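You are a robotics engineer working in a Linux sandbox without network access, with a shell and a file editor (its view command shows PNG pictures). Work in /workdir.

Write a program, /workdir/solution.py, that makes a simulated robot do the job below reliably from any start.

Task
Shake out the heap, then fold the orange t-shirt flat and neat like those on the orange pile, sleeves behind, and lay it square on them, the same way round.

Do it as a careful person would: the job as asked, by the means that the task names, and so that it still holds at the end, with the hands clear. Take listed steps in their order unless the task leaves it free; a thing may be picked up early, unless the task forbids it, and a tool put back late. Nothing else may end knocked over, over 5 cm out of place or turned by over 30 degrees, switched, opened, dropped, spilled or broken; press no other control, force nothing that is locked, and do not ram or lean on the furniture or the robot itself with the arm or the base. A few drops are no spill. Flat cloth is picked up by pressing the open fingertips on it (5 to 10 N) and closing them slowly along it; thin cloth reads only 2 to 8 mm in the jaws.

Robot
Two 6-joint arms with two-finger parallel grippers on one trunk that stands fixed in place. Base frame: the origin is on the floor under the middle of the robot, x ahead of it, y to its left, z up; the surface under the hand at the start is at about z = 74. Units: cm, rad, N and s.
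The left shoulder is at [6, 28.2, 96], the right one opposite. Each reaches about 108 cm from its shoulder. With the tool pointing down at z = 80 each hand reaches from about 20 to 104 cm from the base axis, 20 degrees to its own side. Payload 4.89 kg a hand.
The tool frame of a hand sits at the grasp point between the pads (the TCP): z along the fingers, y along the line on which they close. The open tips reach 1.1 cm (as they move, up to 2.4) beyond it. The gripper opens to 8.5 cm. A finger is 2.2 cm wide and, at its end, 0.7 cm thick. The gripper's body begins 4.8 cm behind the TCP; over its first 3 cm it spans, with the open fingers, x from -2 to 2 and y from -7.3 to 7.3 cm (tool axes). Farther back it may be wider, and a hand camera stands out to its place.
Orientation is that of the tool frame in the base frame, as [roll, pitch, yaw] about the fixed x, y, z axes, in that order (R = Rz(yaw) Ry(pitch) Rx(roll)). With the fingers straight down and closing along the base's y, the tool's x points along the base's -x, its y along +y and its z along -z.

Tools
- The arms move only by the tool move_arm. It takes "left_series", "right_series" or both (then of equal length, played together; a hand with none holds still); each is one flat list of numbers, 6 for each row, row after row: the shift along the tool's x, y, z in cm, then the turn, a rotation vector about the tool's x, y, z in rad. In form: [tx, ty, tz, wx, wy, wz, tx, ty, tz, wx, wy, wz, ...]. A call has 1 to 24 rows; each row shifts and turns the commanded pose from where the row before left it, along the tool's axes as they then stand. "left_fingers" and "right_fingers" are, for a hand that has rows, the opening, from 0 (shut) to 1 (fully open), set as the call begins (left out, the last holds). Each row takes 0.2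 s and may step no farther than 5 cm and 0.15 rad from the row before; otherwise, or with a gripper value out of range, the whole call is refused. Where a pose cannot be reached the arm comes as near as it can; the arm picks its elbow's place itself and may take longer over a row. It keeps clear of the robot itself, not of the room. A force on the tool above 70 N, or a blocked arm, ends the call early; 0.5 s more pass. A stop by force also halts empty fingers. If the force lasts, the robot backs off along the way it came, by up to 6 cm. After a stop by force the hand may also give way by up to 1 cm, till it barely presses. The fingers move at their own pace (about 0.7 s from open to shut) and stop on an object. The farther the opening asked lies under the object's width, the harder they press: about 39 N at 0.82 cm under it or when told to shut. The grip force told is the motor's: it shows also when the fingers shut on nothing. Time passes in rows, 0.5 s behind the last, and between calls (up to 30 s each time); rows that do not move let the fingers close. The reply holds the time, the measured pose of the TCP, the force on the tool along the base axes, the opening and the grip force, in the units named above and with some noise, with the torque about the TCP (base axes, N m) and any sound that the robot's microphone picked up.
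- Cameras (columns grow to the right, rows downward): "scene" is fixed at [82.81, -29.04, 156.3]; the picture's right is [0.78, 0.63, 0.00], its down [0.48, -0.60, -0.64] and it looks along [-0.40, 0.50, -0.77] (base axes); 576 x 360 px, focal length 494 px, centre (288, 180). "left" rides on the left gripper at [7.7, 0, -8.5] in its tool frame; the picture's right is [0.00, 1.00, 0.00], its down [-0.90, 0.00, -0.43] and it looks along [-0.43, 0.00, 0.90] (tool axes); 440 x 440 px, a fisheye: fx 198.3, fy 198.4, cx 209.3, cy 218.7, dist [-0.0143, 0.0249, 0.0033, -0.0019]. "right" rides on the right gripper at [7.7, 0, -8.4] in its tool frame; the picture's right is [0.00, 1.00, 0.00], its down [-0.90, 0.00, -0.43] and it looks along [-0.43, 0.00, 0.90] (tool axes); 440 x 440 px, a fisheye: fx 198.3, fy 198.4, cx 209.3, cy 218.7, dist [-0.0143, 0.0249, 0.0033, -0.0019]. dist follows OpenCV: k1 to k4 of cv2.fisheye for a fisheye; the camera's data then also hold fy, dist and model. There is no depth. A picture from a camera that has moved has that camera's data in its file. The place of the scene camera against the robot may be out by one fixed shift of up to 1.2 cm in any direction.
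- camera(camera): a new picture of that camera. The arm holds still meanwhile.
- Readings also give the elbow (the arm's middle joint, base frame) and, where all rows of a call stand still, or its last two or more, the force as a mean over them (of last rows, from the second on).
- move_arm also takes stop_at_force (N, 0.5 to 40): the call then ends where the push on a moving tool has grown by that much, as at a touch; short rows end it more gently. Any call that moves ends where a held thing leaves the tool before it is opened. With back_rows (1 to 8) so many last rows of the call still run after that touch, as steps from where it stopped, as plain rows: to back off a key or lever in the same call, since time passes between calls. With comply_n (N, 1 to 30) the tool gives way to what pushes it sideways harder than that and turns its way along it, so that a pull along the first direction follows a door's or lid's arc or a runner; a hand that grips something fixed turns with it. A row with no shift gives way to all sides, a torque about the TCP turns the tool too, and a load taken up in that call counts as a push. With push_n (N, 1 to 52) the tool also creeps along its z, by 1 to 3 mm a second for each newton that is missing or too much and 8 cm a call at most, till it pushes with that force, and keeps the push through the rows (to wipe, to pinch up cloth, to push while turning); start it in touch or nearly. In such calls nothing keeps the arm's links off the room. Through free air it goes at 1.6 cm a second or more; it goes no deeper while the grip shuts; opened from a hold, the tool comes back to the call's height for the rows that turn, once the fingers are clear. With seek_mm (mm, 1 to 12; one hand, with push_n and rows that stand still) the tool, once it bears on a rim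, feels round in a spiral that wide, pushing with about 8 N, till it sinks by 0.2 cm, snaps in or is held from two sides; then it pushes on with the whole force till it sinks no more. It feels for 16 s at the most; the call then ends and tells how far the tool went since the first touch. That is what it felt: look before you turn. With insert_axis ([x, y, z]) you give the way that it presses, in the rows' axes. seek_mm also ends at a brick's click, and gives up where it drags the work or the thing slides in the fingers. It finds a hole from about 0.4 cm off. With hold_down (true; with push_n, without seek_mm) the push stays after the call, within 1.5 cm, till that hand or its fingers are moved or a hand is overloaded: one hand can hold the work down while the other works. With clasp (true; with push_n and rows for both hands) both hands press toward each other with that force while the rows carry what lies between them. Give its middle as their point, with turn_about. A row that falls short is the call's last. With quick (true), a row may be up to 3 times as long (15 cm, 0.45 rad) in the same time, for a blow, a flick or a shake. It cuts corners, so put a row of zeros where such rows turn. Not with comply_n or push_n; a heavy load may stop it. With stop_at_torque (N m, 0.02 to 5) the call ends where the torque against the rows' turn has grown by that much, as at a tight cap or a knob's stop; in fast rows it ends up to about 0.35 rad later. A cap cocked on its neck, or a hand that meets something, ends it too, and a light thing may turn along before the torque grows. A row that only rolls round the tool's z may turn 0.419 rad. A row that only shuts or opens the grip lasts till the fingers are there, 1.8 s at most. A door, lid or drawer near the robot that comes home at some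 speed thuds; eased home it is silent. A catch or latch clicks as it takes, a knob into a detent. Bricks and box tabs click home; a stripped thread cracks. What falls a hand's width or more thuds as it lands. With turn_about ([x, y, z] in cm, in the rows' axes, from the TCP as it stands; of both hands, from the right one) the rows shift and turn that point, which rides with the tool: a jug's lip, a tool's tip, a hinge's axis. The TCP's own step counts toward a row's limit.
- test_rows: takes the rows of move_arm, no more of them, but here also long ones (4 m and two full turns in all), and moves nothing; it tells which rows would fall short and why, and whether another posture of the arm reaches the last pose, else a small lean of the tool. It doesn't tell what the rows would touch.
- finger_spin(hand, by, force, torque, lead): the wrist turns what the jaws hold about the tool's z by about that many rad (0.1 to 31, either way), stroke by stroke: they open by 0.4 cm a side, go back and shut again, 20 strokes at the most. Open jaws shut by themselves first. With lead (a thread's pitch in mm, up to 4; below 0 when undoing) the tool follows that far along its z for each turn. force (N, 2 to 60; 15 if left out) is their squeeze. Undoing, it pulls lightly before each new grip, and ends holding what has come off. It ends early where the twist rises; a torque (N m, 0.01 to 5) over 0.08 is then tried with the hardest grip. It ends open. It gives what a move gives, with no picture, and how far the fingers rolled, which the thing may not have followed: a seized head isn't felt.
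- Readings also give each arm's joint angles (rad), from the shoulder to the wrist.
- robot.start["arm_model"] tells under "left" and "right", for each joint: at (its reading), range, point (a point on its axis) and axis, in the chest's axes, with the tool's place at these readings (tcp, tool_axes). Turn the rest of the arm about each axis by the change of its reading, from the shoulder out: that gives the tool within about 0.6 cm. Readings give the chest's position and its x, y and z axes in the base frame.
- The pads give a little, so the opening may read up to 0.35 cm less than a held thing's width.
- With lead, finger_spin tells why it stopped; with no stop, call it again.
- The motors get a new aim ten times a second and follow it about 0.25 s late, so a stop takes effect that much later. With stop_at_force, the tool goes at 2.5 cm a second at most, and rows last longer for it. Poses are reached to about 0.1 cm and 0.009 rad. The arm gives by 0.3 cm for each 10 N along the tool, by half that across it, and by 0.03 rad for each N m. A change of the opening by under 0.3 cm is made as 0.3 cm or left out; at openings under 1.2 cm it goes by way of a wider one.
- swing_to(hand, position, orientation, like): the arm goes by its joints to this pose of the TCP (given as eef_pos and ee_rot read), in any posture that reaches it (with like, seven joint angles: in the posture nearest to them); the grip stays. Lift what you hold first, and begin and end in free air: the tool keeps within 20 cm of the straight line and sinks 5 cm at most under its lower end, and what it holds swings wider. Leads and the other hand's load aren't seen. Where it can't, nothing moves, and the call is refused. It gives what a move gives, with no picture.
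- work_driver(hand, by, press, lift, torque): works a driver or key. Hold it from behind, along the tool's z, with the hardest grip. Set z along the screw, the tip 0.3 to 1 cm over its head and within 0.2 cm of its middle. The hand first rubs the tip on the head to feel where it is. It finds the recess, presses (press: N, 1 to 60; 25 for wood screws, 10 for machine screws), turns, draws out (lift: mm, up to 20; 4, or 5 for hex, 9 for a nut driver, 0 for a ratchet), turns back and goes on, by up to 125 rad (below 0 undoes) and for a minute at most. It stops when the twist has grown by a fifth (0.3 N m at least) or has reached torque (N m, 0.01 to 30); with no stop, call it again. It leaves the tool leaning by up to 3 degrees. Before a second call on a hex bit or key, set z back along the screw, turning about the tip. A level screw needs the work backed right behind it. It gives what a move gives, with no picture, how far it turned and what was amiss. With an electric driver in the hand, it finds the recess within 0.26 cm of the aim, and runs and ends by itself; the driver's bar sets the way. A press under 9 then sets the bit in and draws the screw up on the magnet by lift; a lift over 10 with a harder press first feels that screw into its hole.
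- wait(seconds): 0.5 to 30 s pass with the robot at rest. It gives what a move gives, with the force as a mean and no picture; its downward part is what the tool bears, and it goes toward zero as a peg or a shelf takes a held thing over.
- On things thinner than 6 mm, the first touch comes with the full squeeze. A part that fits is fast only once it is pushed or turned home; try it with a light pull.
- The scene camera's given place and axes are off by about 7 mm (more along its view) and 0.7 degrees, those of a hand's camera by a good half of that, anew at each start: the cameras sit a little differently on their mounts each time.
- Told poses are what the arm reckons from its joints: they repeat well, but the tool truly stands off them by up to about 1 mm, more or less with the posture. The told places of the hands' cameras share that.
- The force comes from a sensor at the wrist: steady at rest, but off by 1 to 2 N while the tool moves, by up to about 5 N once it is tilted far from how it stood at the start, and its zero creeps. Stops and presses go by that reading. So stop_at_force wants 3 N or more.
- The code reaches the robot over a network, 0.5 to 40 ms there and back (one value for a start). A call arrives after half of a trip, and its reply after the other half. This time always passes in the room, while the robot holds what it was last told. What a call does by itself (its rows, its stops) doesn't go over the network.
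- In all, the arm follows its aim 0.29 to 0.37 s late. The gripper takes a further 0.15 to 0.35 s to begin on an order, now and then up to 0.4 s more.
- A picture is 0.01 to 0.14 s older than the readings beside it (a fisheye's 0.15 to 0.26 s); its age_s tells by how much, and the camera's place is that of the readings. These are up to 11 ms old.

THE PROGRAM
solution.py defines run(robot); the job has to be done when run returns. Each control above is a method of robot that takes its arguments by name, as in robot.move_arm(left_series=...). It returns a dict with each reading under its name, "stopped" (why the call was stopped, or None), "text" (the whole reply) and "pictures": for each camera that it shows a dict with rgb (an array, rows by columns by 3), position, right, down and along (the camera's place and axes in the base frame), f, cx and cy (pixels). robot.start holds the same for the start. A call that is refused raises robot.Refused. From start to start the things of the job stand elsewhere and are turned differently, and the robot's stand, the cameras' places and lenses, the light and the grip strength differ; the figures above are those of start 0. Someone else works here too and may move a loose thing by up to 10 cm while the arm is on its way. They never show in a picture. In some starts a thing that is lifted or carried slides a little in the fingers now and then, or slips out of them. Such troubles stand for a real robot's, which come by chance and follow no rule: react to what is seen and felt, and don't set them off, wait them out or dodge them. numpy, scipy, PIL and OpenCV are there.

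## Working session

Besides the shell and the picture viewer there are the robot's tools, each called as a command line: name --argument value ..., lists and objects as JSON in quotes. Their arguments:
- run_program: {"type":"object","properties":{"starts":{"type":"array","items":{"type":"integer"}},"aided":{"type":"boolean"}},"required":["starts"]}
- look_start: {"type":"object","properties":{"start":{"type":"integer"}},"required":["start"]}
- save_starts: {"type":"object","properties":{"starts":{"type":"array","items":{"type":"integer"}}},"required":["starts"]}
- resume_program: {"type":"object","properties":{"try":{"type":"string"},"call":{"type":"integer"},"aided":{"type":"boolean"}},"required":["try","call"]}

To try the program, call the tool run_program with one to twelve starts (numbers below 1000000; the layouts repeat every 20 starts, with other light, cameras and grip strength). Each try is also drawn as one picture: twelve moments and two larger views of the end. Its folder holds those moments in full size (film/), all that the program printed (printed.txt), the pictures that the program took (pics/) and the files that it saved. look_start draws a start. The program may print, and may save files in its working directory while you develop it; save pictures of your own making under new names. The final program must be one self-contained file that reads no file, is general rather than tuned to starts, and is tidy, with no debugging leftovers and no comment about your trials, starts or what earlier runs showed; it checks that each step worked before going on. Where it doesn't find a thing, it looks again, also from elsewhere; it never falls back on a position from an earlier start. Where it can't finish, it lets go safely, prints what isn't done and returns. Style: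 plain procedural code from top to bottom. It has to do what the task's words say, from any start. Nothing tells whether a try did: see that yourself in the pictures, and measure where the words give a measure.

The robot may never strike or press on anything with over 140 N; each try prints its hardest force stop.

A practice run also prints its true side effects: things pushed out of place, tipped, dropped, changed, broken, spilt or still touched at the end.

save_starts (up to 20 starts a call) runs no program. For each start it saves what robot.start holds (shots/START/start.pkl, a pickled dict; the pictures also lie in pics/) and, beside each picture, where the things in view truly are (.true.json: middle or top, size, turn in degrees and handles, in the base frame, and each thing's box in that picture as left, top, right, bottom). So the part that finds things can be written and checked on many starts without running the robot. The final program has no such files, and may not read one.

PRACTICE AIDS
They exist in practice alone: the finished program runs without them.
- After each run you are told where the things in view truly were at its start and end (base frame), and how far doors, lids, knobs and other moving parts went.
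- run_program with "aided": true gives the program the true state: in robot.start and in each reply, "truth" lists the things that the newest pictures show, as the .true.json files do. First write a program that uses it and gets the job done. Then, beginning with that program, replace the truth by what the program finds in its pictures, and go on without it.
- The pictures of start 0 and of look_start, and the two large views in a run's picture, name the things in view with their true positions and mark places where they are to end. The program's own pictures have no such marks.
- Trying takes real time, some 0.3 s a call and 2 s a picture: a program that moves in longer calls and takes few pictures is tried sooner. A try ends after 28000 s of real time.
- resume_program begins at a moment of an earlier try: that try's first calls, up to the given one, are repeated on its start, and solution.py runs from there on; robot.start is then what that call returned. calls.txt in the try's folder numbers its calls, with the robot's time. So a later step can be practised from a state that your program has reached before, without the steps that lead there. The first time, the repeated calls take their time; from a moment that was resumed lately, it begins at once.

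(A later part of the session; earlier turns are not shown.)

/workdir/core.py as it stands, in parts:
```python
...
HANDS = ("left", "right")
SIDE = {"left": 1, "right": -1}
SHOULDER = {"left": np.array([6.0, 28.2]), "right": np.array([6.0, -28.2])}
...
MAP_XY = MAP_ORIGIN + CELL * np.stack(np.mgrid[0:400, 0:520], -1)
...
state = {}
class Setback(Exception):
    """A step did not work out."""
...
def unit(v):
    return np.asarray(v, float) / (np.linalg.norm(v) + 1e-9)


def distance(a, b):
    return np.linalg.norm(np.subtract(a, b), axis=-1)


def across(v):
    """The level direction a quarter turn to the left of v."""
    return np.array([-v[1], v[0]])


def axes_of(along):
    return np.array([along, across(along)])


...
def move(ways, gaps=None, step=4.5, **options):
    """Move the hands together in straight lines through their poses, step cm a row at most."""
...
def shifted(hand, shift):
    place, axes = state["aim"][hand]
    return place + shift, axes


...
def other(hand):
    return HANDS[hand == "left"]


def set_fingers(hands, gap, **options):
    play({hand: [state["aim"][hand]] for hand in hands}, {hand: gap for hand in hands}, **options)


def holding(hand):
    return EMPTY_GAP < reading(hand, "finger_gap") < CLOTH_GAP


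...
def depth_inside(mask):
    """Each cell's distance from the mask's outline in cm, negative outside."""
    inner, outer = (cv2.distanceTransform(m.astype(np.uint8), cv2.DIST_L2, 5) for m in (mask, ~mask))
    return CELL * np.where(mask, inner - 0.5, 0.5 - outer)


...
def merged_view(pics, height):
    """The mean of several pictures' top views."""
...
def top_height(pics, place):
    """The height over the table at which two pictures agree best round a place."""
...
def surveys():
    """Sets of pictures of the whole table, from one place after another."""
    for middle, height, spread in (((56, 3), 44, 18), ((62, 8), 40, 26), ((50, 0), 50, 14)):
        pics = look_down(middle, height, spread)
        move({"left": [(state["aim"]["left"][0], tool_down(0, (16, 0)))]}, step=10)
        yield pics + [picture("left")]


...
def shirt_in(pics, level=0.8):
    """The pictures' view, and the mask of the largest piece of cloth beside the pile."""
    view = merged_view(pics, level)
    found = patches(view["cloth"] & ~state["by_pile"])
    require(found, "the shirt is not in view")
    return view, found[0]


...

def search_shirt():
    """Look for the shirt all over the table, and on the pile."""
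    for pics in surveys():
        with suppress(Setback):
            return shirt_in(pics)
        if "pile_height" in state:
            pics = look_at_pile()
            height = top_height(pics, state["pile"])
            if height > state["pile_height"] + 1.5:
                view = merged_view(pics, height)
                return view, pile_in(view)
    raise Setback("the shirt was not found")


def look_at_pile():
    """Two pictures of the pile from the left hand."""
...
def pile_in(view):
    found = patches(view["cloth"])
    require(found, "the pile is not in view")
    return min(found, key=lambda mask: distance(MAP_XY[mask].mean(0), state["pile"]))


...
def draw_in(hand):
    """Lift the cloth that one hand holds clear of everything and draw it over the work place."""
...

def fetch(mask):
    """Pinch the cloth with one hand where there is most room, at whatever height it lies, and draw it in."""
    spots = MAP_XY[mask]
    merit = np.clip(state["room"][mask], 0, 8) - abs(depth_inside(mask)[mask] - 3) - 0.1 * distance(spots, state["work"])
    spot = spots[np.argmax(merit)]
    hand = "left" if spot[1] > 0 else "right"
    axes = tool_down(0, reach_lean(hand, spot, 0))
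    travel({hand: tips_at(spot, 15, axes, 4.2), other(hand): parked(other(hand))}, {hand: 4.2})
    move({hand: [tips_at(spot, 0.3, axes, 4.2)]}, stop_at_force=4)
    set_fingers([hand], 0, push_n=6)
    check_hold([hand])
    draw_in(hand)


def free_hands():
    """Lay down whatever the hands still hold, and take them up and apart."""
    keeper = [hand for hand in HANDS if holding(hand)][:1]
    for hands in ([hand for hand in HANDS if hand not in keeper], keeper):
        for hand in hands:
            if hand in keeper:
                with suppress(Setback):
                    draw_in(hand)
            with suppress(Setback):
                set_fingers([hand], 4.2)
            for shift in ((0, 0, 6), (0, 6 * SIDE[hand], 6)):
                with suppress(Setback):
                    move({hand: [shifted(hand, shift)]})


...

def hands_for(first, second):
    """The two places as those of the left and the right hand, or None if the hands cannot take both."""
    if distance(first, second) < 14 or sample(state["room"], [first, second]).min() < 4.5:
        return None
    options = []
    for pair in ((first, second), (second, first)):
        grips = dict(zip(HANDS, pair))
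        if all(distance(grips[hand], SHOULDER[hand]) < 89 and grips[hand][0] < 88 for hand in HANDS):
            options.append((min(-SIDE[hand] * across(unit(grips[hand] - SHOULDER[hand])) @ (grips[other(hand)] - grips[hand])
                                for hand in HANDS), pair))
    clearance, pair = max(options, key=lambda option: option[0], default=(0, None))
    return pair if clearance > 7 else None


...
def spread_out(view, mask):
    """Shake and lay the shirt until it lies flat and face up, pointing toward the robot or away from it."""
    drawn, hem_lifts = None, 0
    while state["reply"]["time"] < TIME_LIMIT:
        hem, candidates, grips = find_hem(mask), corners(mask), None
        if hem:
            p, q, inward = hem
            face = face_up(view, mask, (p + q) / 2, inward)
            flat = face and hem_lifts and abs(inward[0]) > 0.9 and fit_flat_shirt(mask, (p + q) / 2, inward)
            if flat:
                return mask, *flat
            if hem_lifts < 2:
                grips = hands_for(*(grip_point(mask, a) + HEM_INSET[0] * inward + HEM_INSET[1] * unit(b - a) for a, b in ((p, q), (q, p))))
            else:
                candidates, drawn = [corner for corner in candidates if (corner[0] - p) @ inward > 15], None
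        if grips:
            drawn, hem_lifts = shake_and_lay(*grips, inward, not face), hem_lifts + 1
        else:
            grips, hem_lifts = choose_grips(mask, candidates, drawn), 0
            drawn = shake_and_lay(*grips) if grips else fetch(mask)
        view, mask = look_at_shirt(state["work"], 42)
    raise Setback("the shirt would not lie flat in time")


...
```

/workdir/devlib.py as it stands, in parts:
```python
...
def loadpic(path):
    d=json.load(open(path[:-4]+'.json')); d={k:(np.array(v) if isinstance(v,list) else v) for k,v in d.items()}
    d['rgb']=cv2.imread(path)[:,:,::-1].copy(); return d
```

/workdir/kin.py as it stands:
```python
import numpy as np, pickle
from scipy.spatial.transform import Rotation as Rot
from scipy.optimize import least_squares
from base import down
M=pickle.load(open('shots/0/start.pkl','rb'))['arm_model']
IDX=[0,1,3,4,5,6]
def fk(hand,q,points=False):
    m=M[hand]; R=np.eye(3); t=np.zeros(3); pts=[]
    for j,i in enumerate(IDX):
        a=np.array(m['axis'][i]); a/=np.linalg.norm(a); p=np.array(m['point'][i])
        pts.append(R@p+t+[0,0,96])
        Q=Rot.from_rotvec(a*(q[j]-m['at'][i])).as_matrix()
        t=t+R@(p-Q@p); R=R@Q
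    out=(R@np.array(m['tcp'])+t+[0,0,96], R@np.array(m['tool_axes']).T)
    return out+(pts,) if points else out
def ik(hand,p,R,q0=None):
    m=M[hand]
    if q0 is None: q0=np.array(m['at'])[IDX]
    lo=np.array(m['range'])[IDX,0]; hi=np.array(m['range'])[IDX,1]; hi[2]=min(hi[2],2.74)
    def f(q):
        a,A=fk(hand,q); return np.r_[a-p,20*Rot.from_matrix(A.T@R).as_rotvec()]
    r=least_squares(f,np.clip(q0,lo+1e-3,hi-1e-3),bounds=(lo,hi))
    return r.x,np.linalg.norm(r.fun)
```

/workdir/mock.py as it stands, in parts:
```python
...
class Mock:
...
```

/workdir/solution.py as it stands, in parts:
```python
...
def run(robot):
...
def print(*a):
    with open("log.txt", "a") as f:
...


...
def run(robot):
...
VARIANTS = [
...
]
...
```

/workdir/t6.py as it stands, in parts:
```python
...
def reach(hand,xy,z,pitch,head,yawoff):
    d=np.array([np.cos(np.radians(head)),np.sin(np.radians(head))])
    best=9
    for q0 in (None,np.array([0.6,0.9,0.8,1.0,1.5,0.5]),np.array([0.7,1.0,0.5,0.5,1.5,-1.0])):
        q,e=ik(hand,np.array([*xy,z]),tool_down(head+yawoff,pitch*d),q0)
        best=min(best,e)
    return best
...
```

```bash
    """Slide the left hand's lower finger under the middle of the fold edge, grip, and lift till the packet hangs."""
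    gap, yaw = 6.5, heading(along) + 90
    axes = tool_down(yaw, 48 * along)
    upward = axes[:, 1] * np.sign(axes[2, 1])

    def finger_at(reach, height):
        return at_height(edge + reach * along, height) - tip_reach(gap) * axes[:, 2] + (gap / 2 + 0.7) * upward, axes

    move({"left": [finger_at(-3, 12)]}, {"left": gap}, step=9)
    move({"left": [finger_at(-3, 1.5), finger_at(-2.5, 0.2), finger_at(-1.5, 0.0)]})
    move({"left": [finger_at(2.5, 0.05)]}, step=1.0)
    play({"left": [shifted("left", (0, 0, 0.06 * k)) for k in range(1, 6)]}, {"left": 0})
    check_hold(["left"])
    move({"left": [tips_at(edge + reach * along, height, tool_down(yaw, pitch * along))
                   for reach, height, pitch in ((8.6, 12, 30), (13.6, 20, 10), (13.6, 28, 0))]}, step=3)
    check_hold(["left"])


def lay_on_pile(middle, axes, size):
    """Lower the hanging packet at the pile's far end and draw it back onto the pile, collar up."""
    def over(reach, height, pitch, gap=0.0):
        """The pose with the fingertips at this reach from the pile's near edge and this height over it."""
        return tips_at(middle + (reach - size[0] / 2) * axes[0], state["pile_height"] + 0.8 + height,
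                       tool_down(heading(axes[0]) - 90, pitch * axes[0]), gap)

    move({"left": [over(2, 24, 18), over(21, 21, 25)]}, step=3)
    check_hold(["left"])
    move({"left": [over(20.3, 16, 38), over(13.3, 10, (38 + LAST_PITCH) / 2), over(6.8, 4.4, LAST_PITCH), over(3.4, 0.8, LAST_PITCH, 4.2),
                   over(4.1, 0.5, LAST_PITCH + 2, 4.2)]}, step=2.5)
    check_hold(["left"])
    set_fingers(["left"], 4.2)
    move({"left": [over(-3.5, 0.8, LAST_PITCH + 2, 4.2), over(-6, 12, 35)]}, step=3.5)


def check_on_pile(middle, axes, size, tip):
    """Check that the shirt lies on the pile, with its print over the pile's and nothing standing out."""
    pics = look_at_pile()
    height = top_height(pics, middle)
    require(1.5 < height - state["pile_height"] < 6.5, "the shirt does not lie flat on the pile")
    view = merged_view(pics, height)
    off = axes @ (print_tip(view, pile_in(view), axes) - tip)
    require(abs(off[0]) < 2.3 and abs(off[1]) < 1.8, "the shirt does not lie square on the pile")
    local = (outline(pile_in(merged_view(pics, state["pile_height"] + 1))) - middle) @ axes.T
    require(np.all(local.min(0) > -size / 2 - (2.2, 2.5)) and np.all(local.max(0) < size / 2 + (4.0, 2.5)),
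            "the shirt stands out over the pile")


# ---------------------------------------------------------------- the job

def run(robot):
    state.update(robot=robot, reply=robot.start)
    state["aim"] = {hand: measured_pose(hand) for hand in HANDS}
    for _ in range(MOST_SETBACKS):
        undone = "shaken out, folded or laid on the pile"
        try:
            flat = spread_out(*(search_shirt() if "work" in state else look_at_table()))
            undone = "folded or laid on the pile"
            fold_first_side(*flat)
            fold_second_side(*measure_folded_side())
            mask, middle, along = measure_strip()
            fold_in_half(mask, middle, along)
            packet = measure_packet(along)
            undone = "laid square on the pile"
            middle, axes, size, tip = measure_pile()
            take_packet(*packet)
            lay_on_pile(middle, axes, size)
            check_on_pile(middle, axes, size, tip)
            print("The shirt lies folded on the pile.")
            return
        except Setback as setback:
            print(f"Setback: {setback}.")
            free_hands()
        if state["reply"]["time"] > TIME_LIMIT - 200:
            break
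    print(f"Not done: the shirt is not {undone}.")
E
cat > dev.py <<'E'


# ======== dev hooks
import builtins as _b, traceback as _tb


def _f(x):
    if isinstance(x, np.ndarray):
        return "mask%.0f" % (x.sum() * CELL ** 2) if x.dtype == bool else "[" + " ".join("%.2f" % v for v in x.ravel()[:6]) + "]"
    if isinstance(x, (float, np.floating)):
        return "%.2f" % x
    if isinstance(x, dict):
        return "{}"
    if isinstance(x, (tuple, list)):
        return "(" + ", ".join(map(_f, x)) + ")"
    return str(x)


def print(*a):
    with open("log.txt", "a") as f:
        f.write(" ".join(map(_f, a)) + "\n")


def trace(tag):
    r = state["reply"]
    print(" ", tag, "t=%.1f" % r["time"], "call", state.get("calls", 0), *["%s %s F%s gap %.2f" % (h[0], r[h + "_eef_pos"], r[h + "_wrist_force"], r[h + "_finger_gap"]) for h in HANDS])
    for t in r.get("truth") or []:
        if t["name"] == "orange t-shirt" and tag not in ("pinch",):
            print("      ", str(t["own_corners"]), "neck", str(t["neck"]), "open", t["lies_open"], "top", t["top_z"])


def _wrap(name, traced=False, shown=True):
    inner = globals()[name]

    def outer(*a, **k):
        out = inner(*a, **k)
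        if shown:
            print(name, "->", out)
        if traced:
            trace(name)
        if FORCE.pop(name, None):
            raise Setback("forced after " + name)
        return out
    globals()[name] = outer


for _n in ("fit_outline", "find_hem", "face_up", "choose_grips", "top_height", "find_work_place", "measure_pile", "print_tip", "stretch", "bounding_box"):
    if _n != "bounding_box":
        _wrap(_n)
for _n in ("pinch", "hang_up", "shake", "draw_in", "fetch", "take_packet", "lay_on_pile", "check_on_pile", "measure_folded_side", "measure_strip", "measure_packet"):
    _wrap(_n, True, False)
_wrap("shirt_in", True)
_require, _play, _picture, _run = require, play, picture, run
FORCE = {}


def require(condition, trouble):
    import sys
    fr = sys._getframe(1)
    if fr.f_code.co_name.startswith(("measure_", "check_on", "fold_second")):
        print("  check", fr.f_code.co_name, bool(condition), *[k + "=" + _f(v) for k, v in fr.f_locals.items() if k in ("size", "length", "extent", "hem_edge", "tip", "off", "height")],
              *([fr.f_locals["local"].min(0), fr.f_locals["local"].max(0)] if fr.f_code.co_name == "check_on_pile" and "local" in fr.f_locals else []))
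    _require(condition, trouble)


def play(tracks, gaps=None, **options):
    try:
        state["calls"] = state.get("calls", 0) + (len(next(iter(tracks.values()))) + 23) // 24
        _play(tracks, gaps, **options)
    finally:
        notes = [l[:230] for l in state["reply"].get("text", "").split("\n") if "out of reach" in l or "stopped" in l or "sound" in l or "heard" in l]
        if notes:
            import sys
            print("NOTE", [sys._getframe(i).f_code.co_name for i in (2, 3)], notes)
            trace("note")


def picture(camera):
    state["calls"] = state.get("calls", 0) + 1
    return _picture(camera)


def run(robot):
    key = KEYS.get(round(float(robot.start["pictures"]["scene"]["position"][0]), 2), 0) if "scene" in robot.start.get("pictures", {}) else 0
    for options in VARIANTS:
        globals().update(options[key % len(options)])
        print("variant", str(options[key % len(options)]))
    try:
        _run(robot)
    except Exception:
        print("CRASH", _tb.format_exc()[-900:])
E
cat > build.py <<'E'
"""build.py main.py start... : solution.py with KEYS = {scene x: index in the list}"""
import sys, pickle
keys={round(float(pickle.load(open(f'shots/{s}/start.pkl','rb'))['pictures']['scene']['position'][0]),2):i for i,s in enumerate(sys.argv[2:])}
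assert len(keys)==len(sys.argv[2:])
open('solution.py','w').write(open('core.py').read()+open('dev.py').read()+f'\nKEYS = {keys}\n'+open(sys.argv[1]).read())
E
cat > m7.py <<'E'
AIR, LOW = ((14, 6.5, 15), (20, 4, 12)), ((16, 5, 15), (20, 1.2, 10))
VARIANTS = [
    [dict(LENGTHWISE=False, HEM_INSET=(0.8, 0), RELEASE=AIR), dict(LENGTHWISE=True, HEM_INSET=(0.2, 1.2), RELEASE=LOW), dict(LENGTHWISE=True, HEM_INSET=(0.2, 1.2), RELEASE=AIR)],
    [dict(LAST_PITCH=48), dict(LAST_PITCH=60)],
    [dict(SLEEVE_REST=3.0), dict(SLEEVE_REST=3.0), dict(SLEEVE_REST=4.5), dict(SLEEVE_REST=4.5)],
]
TIME_LIMIT = 400.0
E
python3 build.py m7.py 0 1 2 3 4 5 7 9 10 12 13 16 && python3 -c "import solution"
```

```text
(no output)
```

```bash
cd /workdir && python3 - <<'E'
s=open('core.py').read()
def rep(a,b):
    global s
    assert s.count(a)==1,(s.count(a),a)
    s=s.replace(a,b)
rep('''def search_shirt():
    """Look for the shirt all over the table, and on the pile."""
    for pics in surveys():
        with suppress(Setback):
            return shirt_in(pics)
        if "pile_height" in state:
            pics = look_at_pile()
            height = top_height(pics, state["pile"])
            if height > state["pile_height"] + 1.5:
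                view = merged_view(pics, height)
                return view, pile_in(view)
    raise Setback("the shirt was not found")


''','')
rep('''def fetch(mask):
    """Pinch the cloth with one hand where there is most room, at whatever height it lies, and draw it in."""
    spots = MAP_XY[mask]
    merit = np.clip(state["room"][mask], 0, 8) - abs(depth_inside(mask)[mask] - 3) - 0.1 * distance(spots, state["work"])
    spot = spots[np.argmax(merit)]
    hand =''','''def roomy_spot(mask):
    """One of the places near the cloth's edge that are easiest to reach and farthest from other things."""
    spots = MAP_XY[mask]
    merit = np.clip(state["room"][mask], 0, 8) - abs(depth_inside(mask)[mask] - 3) - 0.1 * distance(spots, state["work"])
    return spots[np.random.choice(np.argsort(-merit)[:300])]


def fetch(spot):
    """Pinch the cloth with one hand, at whatever height it lies, and draw it in."""
    hand =''')
rep('''    keeper = [hand for hand in HANDS if holding(hand)][:1]
    for hands in ([hand for hand in HANDS if hand not in keeper], keeper):
        for hand in hands:
            if hand in keeper:
                with suppress(Setback):
                    draw_in(hand)
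            with suppress(Setback):
                set_fingers([hand], 4.2)
            for shift in ((0, 0, 6), (0, 6 * SIDE[hand], 6)):
                with suppress(Setback):
                    move({hand: [shifted(hand, shift)]})
''','''    first, last = sorted(HANDS, key=holding)
    for hand in (first, last):
        if hand == last and holding(hand):
            with suppress(Setback):
                draw_in(hand)
        with suppress(Setback):
            set_fingers([hand], 4.2)
        for shift in ((0, 0, 6), (0, 6 * SIDE[hand], 5)):
            with suppress(Setback):
                move({hand: [shifted(hand, shift)]})


def search_shirt():
    """Take the shirt off the pile if it lies there, and look for it all over the table."""
    if "pile_height" in state and top_height(look_at_pile(), state["pile"]) > state["pile_height"] + 1.5:
        fetch(state["pile"] - (3, 0))
    for pics in surveys():
        with suppress(Setback):
            return shirt_in(pics)
    raise Setback("the shirt was not found")
''')
rep("else fetch(mask)","else fetch(roomy_spot(mask))")
rep('''    options = []
    for pair in ((first, second), (second, first)):
        grips = dict(zip(HANDS, pair))
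        if all(distance(grips[hand], SHOULDER[hand]) < 89 and grips[hand][0] < 88 for hand in HANDS):
            options.append((min(-SIDE[hand] * across(unit(grips[hand] - SHOULDER[hand])) @ (grips[other(hand)] - grips[hand])
                                for hand in HANDS), pair))
    clearance, pair = max(options, key=lambda option: option[0], default=(0, None))
    return pair if clearance > 7 else None
''','''    left, right = max((first, second), (second, first), key=lambda pair: arm_clearance(*pair))
    return (left, right) if arm_clearance(left, right) > 7 else None
''')
rep('''def hands_for(first, second):''','''def arm_clearance(left, right):
    """How far each hand at these places stays on its own side of the other arm; 0 if one is out of reach."""
    clearance = distance(left, right)
    for hand, own, others in (("left", left, right), ("right", right, left)):
        if distance(own, SHOULDER[hand]) > 89 or own[0] > 88:
            return 0.0
        beyond, beside = axes_of(unit(own - SHOULDER[hand])) @ (others - own)
        if beyond < 0:
            clearance = min(clearance, -SIDE[hand] * beside)
    return clearance


def hands_for(first, second):''')
open('core.py','w').write(s)
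E
python3 build.py m7.py 0 1 2 3 4 5 7 9 10 12 13 16
ls runs/022_start0/pics | tr '\n' ' '
cat > t7.py <<'E'
import solution as S, numpy as np, glob, os
from mock import Mock
from devlib import loadpic
P=sorted(glob.glob('runs/022_start0/pics/*.png'))
num=lambda f:int(f.split('/')[-1][:3])
L=[p for p in P if 'left' in p and num(p)>0]; R=[p for p in P if 'right' in p and num(p)>0]
for p in L+R: q=loadpic(p); print(p[-14:],q['position'].round(),q['along'].round(1))
E
python3 t7.py
```

```text
000_left.json 000_left.png 000_right.json 000_right.png 000_scene.json 000_scene.png 003_left.json 003_left.png 004_right.json 004_right.png 006_left.json 006_left.png 030_left.json 030_left.png 031_right.json 031_right.png 047_left.json 047_left.png 048_right.json 048_right.png 066_left.json 066_left.png 067_right.json 067_right.png 073_right.json 073_right.png 074_scene.json 074_scene.png 080_left.json 080_left.png 081_right.json 081_right.png 087_right.json 087_right.png 088_scene.json 088_scene.png 094_left.json 094_left.png 095_right.json 095_right.png 099_left.json 099_left.png 103_left.json 103_left.png 109_left.json 109_left.png 110_scene.json 110_scene.png 112_scene.json 112_scene.png 115_right.json 115_right.png 118_right.json 118_right.png 120_right.json 120_right.png 122_right.json 122_right.png 125_right.json 125_right.png 129_left.json 129_left.png 132_left.json 132_left.png s/003_left.png [ 57.  21. 126.] [ 0.4 -0.  -0.9]
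s/006_left.png [ 55.  21. 124.] [ 0.7 -0.  -0.7]
s/030_left.png [ 56.  21. 124.] [ 0.4 -0.  -0.9]
s/047_left.png [ 56.  21. 124.] [ 0.4 -0.  -0.9]
s/066_left.png [ 55.  21. 120.] [ 0.4 -0.  -0.9]
s/080_left.png [ 50.  21. 118.] [ 0.4 -0.  -0.9]
s/094_left.png [ 50.  11. 114.] [ 0.4 -0.  -0.9]
s/099_left.png [ 70.  36. 111.] [ 0.7  0.  -0.7]
s/103_left.png [ 70.  50. 111.] [ 0.7  0.  -0.7]
s/109_left.png [40. 10. 84.] [ 0.4 -0.7 -0.6]
s/129_left.png [ 70.  36. 110.] [ 0.7  0.  -0.7]
s/132_left.png [ 70.  50. 110.] [ 0.7 -0.  -0.7]
/004_right.png [ 57. -15. 126.] [ 0.4 -0.  -0.9]
/031_right.png [ 56.  -5. 124.] [ 0.4 -0.  -0.9]
/048_right.png [ 56.  -5. 124.] [ 0.4 -0.  -0.9]
/067_right.png [ 55.  -5. 120.] [ 0.4 -0.  -0.9]
/073_right.png [41. -9. 87.] [ 0.5  0.4 -0.8]
/081_right.png [ 50.  -5. 118.] [ 0.4 -0.  -0.9]
/087_right.png [ 31. -10.  83.] [ 0.8  0.4 -0.5]
/095_right.png [ 50. -15. 114.] [ 0.4 -0.  -0.9]
/115_right.png [79. -3. 88.] [ 0.2  0.9 -0.3]
/118_right.png [79. -3. 88.] [ 0.2  0.9 -0.3]
/120_right.png [79. -3. 88.] [ 0.2  0.9 -0.3]
/122_right.png [79. -3. 88.] [ 0.2  0.9 -0.3]
/125_right.png [79. -3. 88.] [ 0.2  0.9 -0.3]
```

```bash
cd /workdir && cat > t7.py <<'E'
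import solution as S, numpy as np, glob, os, sys
from mock import Mock
d='runs/022_start0/pics/'
pics=[d+'%03d_left.png'%n for n in (3,6,30,47,66,80,94,99,103,129,132,129,132,3,6,30,47)]+[d+'%03d_right.png'%n for n in (4,31,48,67,81,95,4,31,48)]
if os.path.exists('log.txt'): os.remove('log.txt')
S.VARIANTS[0]=[S.VARIANTS[0][int(sys.argv[1])]]; S.TIME_LIMIT=430; S.MOST_SETBACKS=2
r=Mock(pics,16); S.run(r)
os.system('grep -v "^  [a-z_]* t=" log.txt | cut -c1-170; rm log.txt')
E
python3 t7.py 1
```

```text
variant {'LENGTHWISE': True, 'HEM_INSET': (0.2, 1.2), 'RELEASE': ((16, 5, 15), (20, 1.2, 10))}
variant {'LAST_PITCH': 48}
variant {'SLEEVE_REST': 3.0}
find_work_place -> [55.00 8.00]
shirt_in -> ({}, mask284)
find_hem -> None
choose_grips -> ([47.56 7.17], [62.40 -5.28])
stretch -> 15.45
shirt_in -> ({}, mask896)
find_hem -> ([51.00 25.25], [50.50 -4.50], [1.00 -0.02])
face_up -> True
stretch -> 15.73
shirt_in -> ({}, mask1376)
find_hem -> ([33.25 24.25], [31.75 -7.50], [1.00 -0.05])
face_up -> True
fit_outline -> ([32.17 8.22 -0.02 15.95], 0.12)
fit_outline -> ([0.18 0.21], 0.18)
stretch -> 19.19
shirt_in -> ({}, mask1058)
fit_outline -> ([38.92 29.27 -0.00], 0.13)
fit_outline -> ([0.94 8.68], 0.21)
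  check measure_folded_side True
  check fold_second_side True hem_edge=23.10 tip=[30.62 30.98]
shirt_in -> ({}, mask752)
  check measure_strip True size=[43.73 18.70]
shirt_in -> ({}, mask339)
fit_outline -> ([47.86 7.94 -1.56 9.00], 0.27)
  check measure_packet True length=20.22 extent=9.23
top_height -> 3.40
  check measure_pile True height=3.40 size=[18.00 21.50]
print_tip -> [83.75 42.50]
measure_pile -> ([85.38 42.38], [1.00 -0.00 0.00 1.00], [21.50 18.00], [83.75 42.50])
top_height -> 7.80
  check check_on_pile True size=[21.50 18.00] tip=[83.75 42.50] height=7.80
print_tip -> [86.25 43.00]
  check check_on_pile False size=[21.50 18.00] tip=[83.75 42.50] height=7.80 off=[2.50 0.50]
Setback: the shirt does not lie square on the pile.
top_height -> 7.80
shirt_in -> ({}, mask284)
find_hem -> None
choose_grips -> ([47.56 7.17], [62.40 -5.28])
stretch -> 15.44
shirt_in -> ({}, mask896)
find_hem -> ([51.00 25.25], [50.50 -4.50], [1.00 -0.02])
face_up -> True
stretch -> 15.73
shirt_in -> ({}, mask1376)
find_hem -> ([33.25 24.25], [31.75 -7.50], [1.00 -0.05])
face_up -> True
fit_outline -> ([32.17 8.22 -0.02 15.95], 0.12)
fit_outline -> ([0.18 0.21], 0.18)
stretch -> 19.19
shirt_in -> ({}, mask1376)
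fit_outline -> ([32.61 24.53 -0.03], 0.38)
fit_outline -> ([-9.35 7.30], 0.38)
  check measure_folded_side False
Setback: the first side is not folded straight.
Not done: the shirt is not folded or laid on the pile.
```

run_program --starts '[0,1,2,3,4,5,7,9,10,12,13,16]' --aided true

```text
start 0: the program ran to its end; ended at 166 s after 95 calls; force stops 0; side effects: none; picture: runs/024_start0/film.png
truly, at the start (base frame, cm): orange t-shirt middle [54.8, 1.5, 77.6], its own corners (two of the hem, then the upper outer ends) [[48.8, 1.3, 74.4], [54.5, 1.8, 74.3], [58.2, -7.8, 74.3], [50.5, 8.6, 74.3]], the middle of its top edge [63.2, 0.1, 74.4], 19% lying open; clamp board middle [58.5, -33.5, 76.9], turned -90.0 degrees; blue clamp bar middle [74.7, -33.5, 74.7], turned -90.0 degrees; black knob nut middle [63.0, -52.7, 74.8], turned 90.0 degrees; yellow napkin middle [57.4, 45.8, 76.1], its own corners [[53.3, 51.2, 74.0], [49.5, 39.9, 75.0], [55.0, 38.0, 74.1], [69.3, 56.1, 74.1]], 26% lying open; round blue block middle [55.0, -53.5, 74.8], turned 90.0 degrees; black knob nut middle [69.5, -52.7, 74.8], turned 90.0 degrees; shallow wooden tray middle [89.2, -34.4, 76.2], turned -94.0 degrees; folded orange t-shirt middle [85.9, 42.6, 77.1], turned -90.0 degrees
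truly, at the end (base frame, cm): orange t-shirt middle [83.9, 42.7, 80.0], its own corners (two of the hem, then the upper outer ends) [[93.3, 43.9, 79.2], [93.4, 39.6, 80.2], [82.0, 45.5, 79.0], [87.0, 38.4, 80.3]], the middle of its top edge [94.1, 43.2, 78.6], 23% lying open; folded orange t-shirt middle [85.9, 42.6, 77.1], turned -90.0 degrees; folded orange t-shirt middle [86.9, 42.9, 75.0], turned -93.0 degrees; yellow napkin middle [57.4, 45.8, 76.1], its own corners [[53.3, 51.2, 74.0], [49.5, 39.9, 75.0], [55.0, 38.0, 74.1], [69.3, 56.1, 74.1]], 26% lying open; clamp board middle [58.5, -33.5, 76.9], turned -90.0 degrees; round blue block middle [55.0, -53.5, 74.8], turned 90.0 degrees

start 1: the program ran to its end; ended at 162 s after 94 calls; force stops 0; side effects: none; picture: runs/024_start1/film.png
truly, at the start (base frame, cm): orange t-shirt middle [59.8, -8.5, 77.6], its own corners (two of the hem, then the upper outer ends) [[53.8, -8.7, 74.4], [59.5, -8.1, 74.3], [63.3, -17.8, 74.3], [55.5, -1.4, 74.3]], the middle of its top edge [68.2, -9.9, 74.4], 19% lying open; clamp board middle [63.5, -43.5, 76.9], turned -90.0 degrees; blue clamp bar middle [79.7, -43.5, 74.7], turned -90.0 degrees; round blue block middle [60.0, -63.5, 74.8], turned 90.0 degrees; black knob nut middle [68.0, -62.7, 74.8], turned 90.0 degrees; yellow napkin middle [62.4, 35.8, 76.1], its own corners [[58.3, 41.2, 74.0], [54.5, 29.9, 75.0], [60.0, 28.0, 74.1], [74.3, 46.1, 74.1]], 26% lying open; black knob nut middle [74.5, -62.7, 74.8], turned 90.0 degrees
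truly, at the end (base frame, cm): orange t-shirt middle [86.9, 32.8, 79.9], its own corners (two of the hem, then the upper outer ends) [[94.4, 34.6, 79.7], [95.6, 32.6, 80.1], [86.5, 36.1, 79.5], [91.5, 27.9, 80.3]], the middle of its top edge [99.1, 33.8, 79.6], 25% lying open; folded orange t-shirt middle [89.7, 33.8, 77.1], turned -78.0 degrees; folded orange t-shirt middle [90.8, 35.0, 75.0], turned -81.0 degrees; yellow napkin middle [62.4, 35.9, 76.0], its own corners [[58.3, 41.2, 74.0], [54.5, 29.9, 75.0], [60.0, 28.0, 74.1], [74.3, 46.1, 74.1]], 26% lying open; clamp board middle [63.5, -43.5, 76.9], turned -90.0 degrees; round blue block middle [60.0, -63.5, 74.8], turned 90.0 degrees

start 2: the program ran to its end; ended at 326 s after 184 calls; force stops 0; side effects: none; picture: runs/024_start2/film.png
truly, at the start (base frame, cm): orange t-shirt middle [54.8, 1.5, 77.6], its own corners (two of the hem, then the upper outer ends) [[48.8, 1.3, 74.4], [54.5, 1.8, 74.3], [58.2, -7.8, 74.3], [50.5, 8.6, 74.3]], the middle of its top edge [63.2, 0.1, 74.4], 19% lying open; yellow napkin middle [57.4, 45.8, 76.1], its own corners [[53.3, 51.2, 74.0], [49.5, 39.9, 75.0], [55.0, 38.0, 74.1], [69.3, 56.1, 74.1]], 26% lying open; clamp board middle [58.5, -33.5, 76.9], turned -90.0 degrees; blue clamp bar middle [74.7, -33.5, 74.7], turned -90.0 degrees
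truly, at the end (base frame, cm): orange t-shirt middle [49.5, 6.9, 75.5], its own corners (two of the hem, then the upper outer ends) [[59.8, 6.0, 74.3], [75.1, 8.3, 74.9], [43.0, 8.4, 75.0], [43.7, 9.7, 74.1]], the middle of its top edge [32.2, 5.7, 75.4], 39% lying open; clamp board middle [58.5, -33.5, 76.9], turned -90.0 degrees; folded orange t-shirt middle [85.1, 42.0, 77.1], turned -87.0 degrees; round blue block middle [55.0, -53.5, 74.8], turned 90.0 degrees; folded orange t-shirt middle [86.3, 42.6, 75.0], turned -89.0 degrees; black knob nut middle [63.0, -52.7, 74.8], turned 90.0 degrees

start 3: the program ran to its end; ended at 366 s after 212 calls; force stops 0; side effects: none; picture: runs/024_start3/film.png
truly, at the start (base frame, cm): orange t-shirt middle [59.1, 5.5, 77.6], its own corners (two of the hem, then the upper outer ends) [[65.2, 5.7, 74.4], [59.5, 5.2, 74.3], [55.8, 14.8, 74.3], [63.5, -1.6, 74.3]], the middle of its top edge [50.8, 6.9, 74.2], 19% lying open; yellow napkin middle [62.4, 50.8, 76.1], its own corners [[58.3, 56.2, 74.0], [54.5, 44.9, 75.0], [60.0, 43.0, 74.1], [74.3, 61.1, 74.1]], 26% lying open; clamp board middle [63.5, -28.5, 76.9], turned -90.0 degrees; blue clamp bar middle [79.7, -28.5, 74.7], turned -90.0 degrees
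truly, at the end (base frame, cm): orange t-shirt middle [88.8, 49.5, 80.1], its own corners (two of the hem, then the upper outer ends) [[99.1, 50.4, 81.1], [97.6, 48.2, 79.3], [89.0, 49.9, 81.3], [91.8, 46.6, 80.0]], the middle of its top edge [99.7, 50.5, 82.7], 25% lying open; folded orange t-shirt middle [90.5, 49.3, 77.1], turned -81.0 degrees; folded orange t-shirt middle [91.6, 50.4, 75.0], turned -83.0 degrees

start 4: the program ran to its end; ended at 225 s after 128 calls; force stops 0; side effects: none; picture: runs/024_start4/film.png
truly, at the start (base frame, cm): orange t-shirt middle [59.1, -4.5, 77.6], its own corners (two of the hem, then the upper outer ends) [[65.3, -4.2, 74.4], [59.5, -4.8, 74.3], [55.8, 4.8, 74.3], [63.5, -11.5, 74.3]], the middle of its top edge [50.8, -3.1, 74.2], 19% lying open; clamp board middle [63.5, -38.5, 76.9], turned -90.0 degrees; yellow napkin middle [62.4, 40.8, 76.1], its own corners [[58.3, 46.2, 74.0], [54.5, 34.9, 75.0], [60.0, 33.0, 74.1], [74.3, 51.1, 74.1]], 26% lying open
truly, at the end (base frame, cm): orange t-shirt middle [54.3, 4.5, 75.6], its own corners (two of the hem, then the upper outer ends) [[52.5, 0.2, 75.3], [75.3, 1.7, 76.1], [54.8, 2.4, 74.3], [35.9, 8.0, 74.5]], the middle of its top edge [39.2, 0.8, 75.3], 34% lying open; yellow napkin middle [62.4, 40.8, 76.1], its own corners [[58.3, 46.2, 74.0], [54.5, 34.9, 75.0], [60.0, 33.0, 74.1], [74.3, 51.1, 74.1]], 26% lying open

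start 5: the program ran to its end; ended at 310 s after 165 calls; force stops 0; side effects: none; picture: runs/024_start5/film.png
truly, at the start (base frame, cm): orange t-shirt middle [54.1, -9.5, 77.6], its own corners (two of the hem, then the upper outer ends) [[60.3, -9.2, 74.4], [54.5, -9.8, 74.3], [50.8, -0.2, 74.3], [58.5, -16.5, 74.3]], the middle of its top edge [45.8, -8.1, 74.2], 19% lying open; yellow napkin middle [57.4, 35.8, 76.1], its own corners [[53.3, 41.2, 74.0], [49.5, 29.9, 75.0], [55.0, 28.0, 74.1], [69.3, 46.1, 74.1]], 26% lying open; clamp board middle [58.5, -43.5, 76.9], turned -90.0 degrees; folded orange t-shirt middle [84.0, 36.2, 77.1], turned -81.0 degrees; blue clamp bar middle [74.7, -43.5, 74.7], turned -90.0 degrees; folded orange t-shirt middle [85.1, 37.3, 75.0], turned -83.0 degrees
truly, at the end (base frame, cm): orange t-shirt middle [81.8, 35.1, 79.9], its own corners (two of the hem, then the upper outer ends) [[91.2, 36.9, 79.0], [90.5, 31.9, 80.8], [82.9, 37.5, 79.0], [86.4, 29.5, 80.3]], the middle of its top edge [93.2, 34.8, 78.4], 25% lying open; folded orange t-shirt middle [83.9, 36.2, 77.1], turned -81.0 degrees; folded orange t-shirt middle [85.1, 37.3, 75.0], turned -83.0 degrees; yellow napkin middle [57.4, 35.8, 76.1], its own corners [[53.3, 41.2, 74.0], [49.5, 29.9, 75.0], [55.0, 28.0, 74.1], [69.3, 46.1, 74.1]], 26% lying open; clamp board middle [58.5, -43.5, 76.9], turned -90.0 degrees; round blue block middle [55.0, -63.5, 74.8], turned 90.0 degrees; cream bead middle [62.0, 72.0, 74.9], turned 90.0 degrees

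start 7: the program ran to its end; ended at 426 s after 251 calls; force stops 0; side effects: none; picture: runs/024_start7/film.png
truly, at the start (base frame, cm): orange t-shirt middle [59.1, 0.5, 77.6], its own corners (two of the hem, then the upper outer ends) [[65.2, 0.7, 74.4], [59.5, 0.2, 74.3], [55.8, 9.8, 74.3], [63.5, -6.6, 74.3]], the middle of its top edge [50.8, 1.9, 74.2], 19% lying open; yellow napkin middle [62.4, 45.8, 76.1], its own corners [[58.3, 51.2, 74.0], [54.5, 39.9, 75.0], [60.0, 38.0, 74.1], [74.3, 56.1, 74.1]], 26% lying open; clamp board middle [63.5, -33.5, 76.9], turned -90.0 degrees; blue clamp bar middle [79.7, -33.5, 74.7], turned -90.0 degrees; folded orange t-shirt middle [91.7, 44.3, 77.1], turned -85.0 degrees; folded orange t-shirt middle [92.9, 45.1, 75.0], turned -88.0 degrees; black knob nut middle [68.0, -52.7, 74.8], turned 90.0 degrees
truly, at the end (base frame, cm): orange t-shirt middle [68.3, 4.8, 74.9], its own corners (two of the hem, then the upper outer ends) [[49.7, 22.5, 75.3], [47.4, -8.8, 74.2], [76.3, -18.0, 76.5], [74.9, 26.7, 74.6]], the middle of its top edge [69.9, 3.5, 75.2], 71% lying open

start 9: the program ran to its end; ended at 235 s after 131 calls; force stops 0; side effects: none; picture: runs/024_start9/film.png
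truly, at the start (base frame, cm): orange t-shirt middle [64.8, 1.5, 77.6], its own corners (two of the hem, then the upper outer ends) [[58.8, 1.3, 74.4], [64.5, 1.8, 74.3], [68.2, -7.8, 74.3], [60.5, 8.6, 74.3]], the middle of its top edge [73.2, 0.1, 74.4], 19% lying open; yellow napkin middle [67.4, 45.8, 76.1], its own corners [[63.3, 51.2, 74.0], [59.5, 39.9, 75.0], [65.0, 38.0, 74.1], [79.3, 56.1, 74.1]], 26% lying open; folded orange t-shirt middle [93.3, 43.9, 77.1], turned -80.0 degrees; folded orange t-shirt middle [94.4, 45.1, 75.0], turned -83.0 degrees; clamp board middle [68.5, -33.5, 76.9], turned -90.0 degrees
truly, at the end (base frame, cm): orange t-shirt middle [50.0, 6.8, 74.7], its own corners (two of the hem, then the upper outer ends) [[48.1, 28.9, 74.7], [61.8, 28.8, 74.4], [65.7, -1.9, 74.3], [52.3, -4.1, 74.9]], the middle of its top edge [47.4, -12.6, 74.2], 68% lying open

start 10: the program ran to its end; ended at 330 s after 188 calls; force stops 0; side effects: none; picture: runs/024_start10/film.png
truly, at the start (base frame, cm): orange t-shirt middle [54.1, 0.5, 77.6], its own corners (two of the hem, then the upper outer ends) [[60.2, 0.7, 74.4], [54.5, 0.2, 74.3], [50.8, 9.8, 74.3], [58.5, -6.6, 74.3]], the middle of its top edge [45.8, 1.9, 74.2], 19% lying open; clamp board middle [58.5, -33.5, 76.9], turned -90.0 degrees; yellow napkin middle [57.4, 45.8, 76.1], its own corners [[53.3, 51.2, 74.0], [49.5, 39.9, 75.0], [55.0, 38.0, 74.1], [69.3, 56.1, 74.1]], 26% lying open; blue clamp bar middle [74.7, -33.5, 74.7], turned -90.0 degrees
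truly, at the end (base frame, cm): orange t-shirt middle [82.8, 47.1, 80.0], its own corners (two of the hem, then the upper outer ends) [[93.8, 47.1, 79.9], [91.5, 42.9, 79.5], [84.4, 48.9, 79.1], [83.9, 41.5, 80.0]], the middle of its top edge [93.9, 44.9, 81.0], 24% lying open; folded orange t-shirt middle [84.8, 47.0, 77.1], turned -98.0 degrees; folded orange t-shirt middle [85.8, 46.7, 75.0], turned -100.0 degrees; yellow napkin middle [57.4, 45.8, 76.1], its own corners [[53.3, 51.2, 74.0], [49.5, 39.9, 75.0], [55.0, 38.0, 74.1], [69.3, 56.1, 74.1]], 26% lying open; clamp board middle [58.5, -33.5, 76.9], turned -90.0 degrees; cream bead middle [62.0, 82.0, 74.9], turned 90.0 degrees; round blue block middle [55.0, -53.5, 74.8], turned 90.0 degrees

start 12: the program ran to its end; ended at 259 s after 149 calls; force stops 0; side effects: none; picture: runs/024_start12/film.png
truly, at the start (base frame, cm): orange t-shirt middle [59.8, 6.5, 77.6], its own corners (two of the hem, then the upper outer ends) [[53.8, 6.3, 74.4], [59.5, 6.8, 74.3], [63.2, -2.8, 74.3], [55.5, 13.6, 74.3]], the middle of its top edge [68.2, 5.1, 74.4], 19% lying open; yellow napkin middle [62.4, 50.8, 76.1], its own corners [[58.3, 56.2, 74.0], [54.5, 44.9, 75.0], [60.0, 43.0, 74.1], [74.3, 61.1, 74.1]], 26% lying open; clamp board middle [63.5, -28.5, 76.9], turned -90.0 degrees; folded orange t-shirt middle [87.9, 48.3, 77.1], turned -86.0 degrees; folded orange t-shirt middle [89.1, 48.9, 75.0], turned -89.0 degrees; blue clamp bar middle [79.7, -28.5, 74.7], turned -90.0 degrees
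truly, at the end (base frame, cm): orange t-shirt middle [54.1, 12.4, 75.9], its own corners (two of the hem, then the upper outer ends) [[51.4, 16.8, 78.6], [79.8, 13.4, 76.6], [51.6, 3.1, 74.1], [42.7, 12.2, 74.1]], the middle of its top edge [43.4, 10.9, 74.2], 31% lying open; clamp board middle [63.5, -28.5, 76.9], turned -90.0 degrees; folded orange t-shirt middle [87.9, 48.3, 77.1], turned -86.0 degrees; folded orange t-shirt middle [89.1, 48.9, 75.0], turned -89.0 degrees; yellow napkin middle [62.4, 50.8, 76.1], its own corners [[58.3, 56.2, 74.0], [54.5, 44.8, 75.0], [60.0, 43.0, 74.1], [74.3, 61.1, 74.1]], 26% lying open; round blue block middle [60.0, -48.5, 74.8], turned 90.0 degrees

start 13: the program ran to its end; ended at 339 s after 191 calls; force stops 0; side effects: none; picture: runs/024_start13/film.png
truly, at the start (base frame, cm): orange t-shirt middle [54.1, 0.5, 77.6], its own corners (two of the hem, then the upper outer ends) [[60.2, 0.8, 74.4], [54.5, 0.2, 74.3], [50.8, 9.8, 74.3], [58.5, -6.5, 74.3]], the middle of its top edge [45.8, 1.9, 74.2], 19% lying open; clamp board middle [58.5, -33.5, 76.9], turned -90.0 degrees; blue clamp bar middle [74.7, -33.5, 74.7], turned -90.0 degrees; yellow napkin middle [57.4, 45.8, 76.1], its own corners [[53.3, 51.2, 74.0], [49.5, 39.9, 75.0], [55.0, 38.0, 74.1], [69.3, 56.1, 74.1]], 26% lying open; black knob nut middle [63.0, -52.7, 74.8], turned 90.0 degrees; black knob nut middle [69.5, -52.7, 74.8], turned 90.0 degrees; round blue block middle [55.0, -53.5, 74.8], turned 90.0 degrees; shallow wooden tray middle [89.6, -36.5, 76.2], turned -91.0 degrees
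truly, at the end (base frame, cm): orange t-shirt middle [54.4, 10.3, 75.6], its own corners (two of the hem, then the upper outer ends) [[33.6, 4.2, 75.1], [47.6, 4.5, 76.1], [70.6, 9.0, 75.5], [44.3, 9.4, 74.1]], the middle of its top edge [55.0, 3.8, 74.4], 32% lying open; clamp board middle [58.5, -33.5, 76.9], turned -90.0 degrees; folded orange t-shirt middle [84.5, 46.9, 77.1], turned -82.0 degrees; round blue block middle [55.0, -53.5, 74.8], turned 90.0 degrees; yellow napkin middle [57.4, 45.8, 76.1], its own corners [[53.3, 51.2, 74.0], [49.5, 39.9, 75.0], [55.0, 38.0, 74.1], [69.3, 56.1, 74.1]], 26% lying open

start 16: the program ran to its end; ended at 431 s after 241 calls; force stops 0; side effects: none; picture: runs/024_start16/film.png
truly, at the start (base frame, cm): orange t-shirt middle [59.8, 6.5, 77.6], its own corners (two of the hem, then the upper outer ends) [[53.8, 6.3, 74.4], [59.5, 6.8, 74.3], [63.2, -2.8, 74.3], [55.5, 13.6, 74.3]], the middle of its top edge [68.2, 5.1, 74.4], 19% lying open; yellow napkin middle [62.4, 50.8, 76.1], its own corners [[58.3, 56.2, 74.0], [54.5, 44.9, 75.0], [60.0, 43.0, 74.1], [74.3, 61.1, 74.1]], 26% lying open; clamp board middle [63.5, -28.5, 76.9], turned -90.0 degrees; blue clamp bar middle [79.7, -28.5, 74.7], turned -90.0 degrees
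truly, at the end (base frame, cm): orange t-shirt middle [58.8, 13.4, 74.8], its own corners (two of the hem, then the upper outer ends) [[37.2, 26.6, 74.2], [36.1, 2.4, 75.1], [65.6, -2.9, 74.6], [65.9, 28.2, 74.3]], the middle of its top edge [78.0, 12.0, 74.4], 84% lying open
```

```bash
cd /workdir && cat > summ.py <<'E'
"""one line per run: what happened"""
import sys,re
for d in sys.argv[1:]:
    out=[]
    for l in open(d+'/log.txt'):
        l=l.strip()
        if l.startswith('variant'): out.append(re.sub(r"[{}' ]|variant|LENGTHWISE|HEM_INSET|LAST_|SLEEVE_","",l)[:28])
        elif l.startswith('choose_grips'): out.append('c' if 'None' not in l else 'c!')
        elif l.startswith('face_up'): out.append('H+' if 'True' in l else 'H-')
        elif l.startswith('fit_outline'):
            v=re.findall(r'-?\d+\.\d+',l)
            out.append('n(%s,%s|%s)'%tuple(v) if len(v)==3 else '%s'%v[-1])
        elif l.startswith('check'):
            w=l.split(); t={'measure_folded_side':'S1','fold_second_side':'s','measure_strip':'S2','measure_packet':'PK','measure_pile':'pile','check_on_pile':'ON'}[w[1]]
            x=' '.join(w[3:]); 
            if t=='ON': x=re.sub(r'size=\[.*?\] tip=\[.*?\] ','',x); 
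            if t=='ON' and w[2]=='True' and x.count('[')<3 or t=='pile' and w[2]=='True': continue
            out.append(t+('' if w[2]=='True' else '!!')+' '+re.sub(r'[a-z_]+=','',x))
        elif l.startswith('Setback'): out.append('<<'+re.sub(r'a move ended early|stopped in |; the commanded.*','',l[9:])[:50]+'>>\n    ')
        elif l.startswith('NOTE') and 'held thing' not in l: out.append(l[:200])
        elif l.startswith('NOTE'): out.append(l.split(']')[0][5:]+']')
        elif l.startswith(('draw_in','fetch')): out.append(l.split()[0])
        elif l.startswith(('The shirt','Not done','CRASH')): out.append(l[:600])
    print(d.split('/')[-1],' '.join(out))
E
python3 summ.py runs/024_start{0,1,2,3,4,5,7,9,10,12,13,16}
```

```text
Traceback (most recent call last):
  File "/workdir/summ.py", line 14, in <module>
    w=l.split(); t={'measure_folded_side':'S1','fold_second_side':'s','measure_strip':'S2','measure_packet':'PK','measure_pile':'pile','check_on_pile':'ON'}[w[1]]
                   ~~~~~~~~~~~~~~~~~~~~~~~~~~~~~~~~~~~~~~~~~~~~~~~~~~~~~~~~~~~~~~~~~~~~~~~~~~~~~~~~~~~~~~~~~~~~~~~~~~~~~~~~~~~~~~~~~~~~~~~~~~~~~~~~~~~~~~~~~^^^^^^
KeyError: 't=165.5'
```

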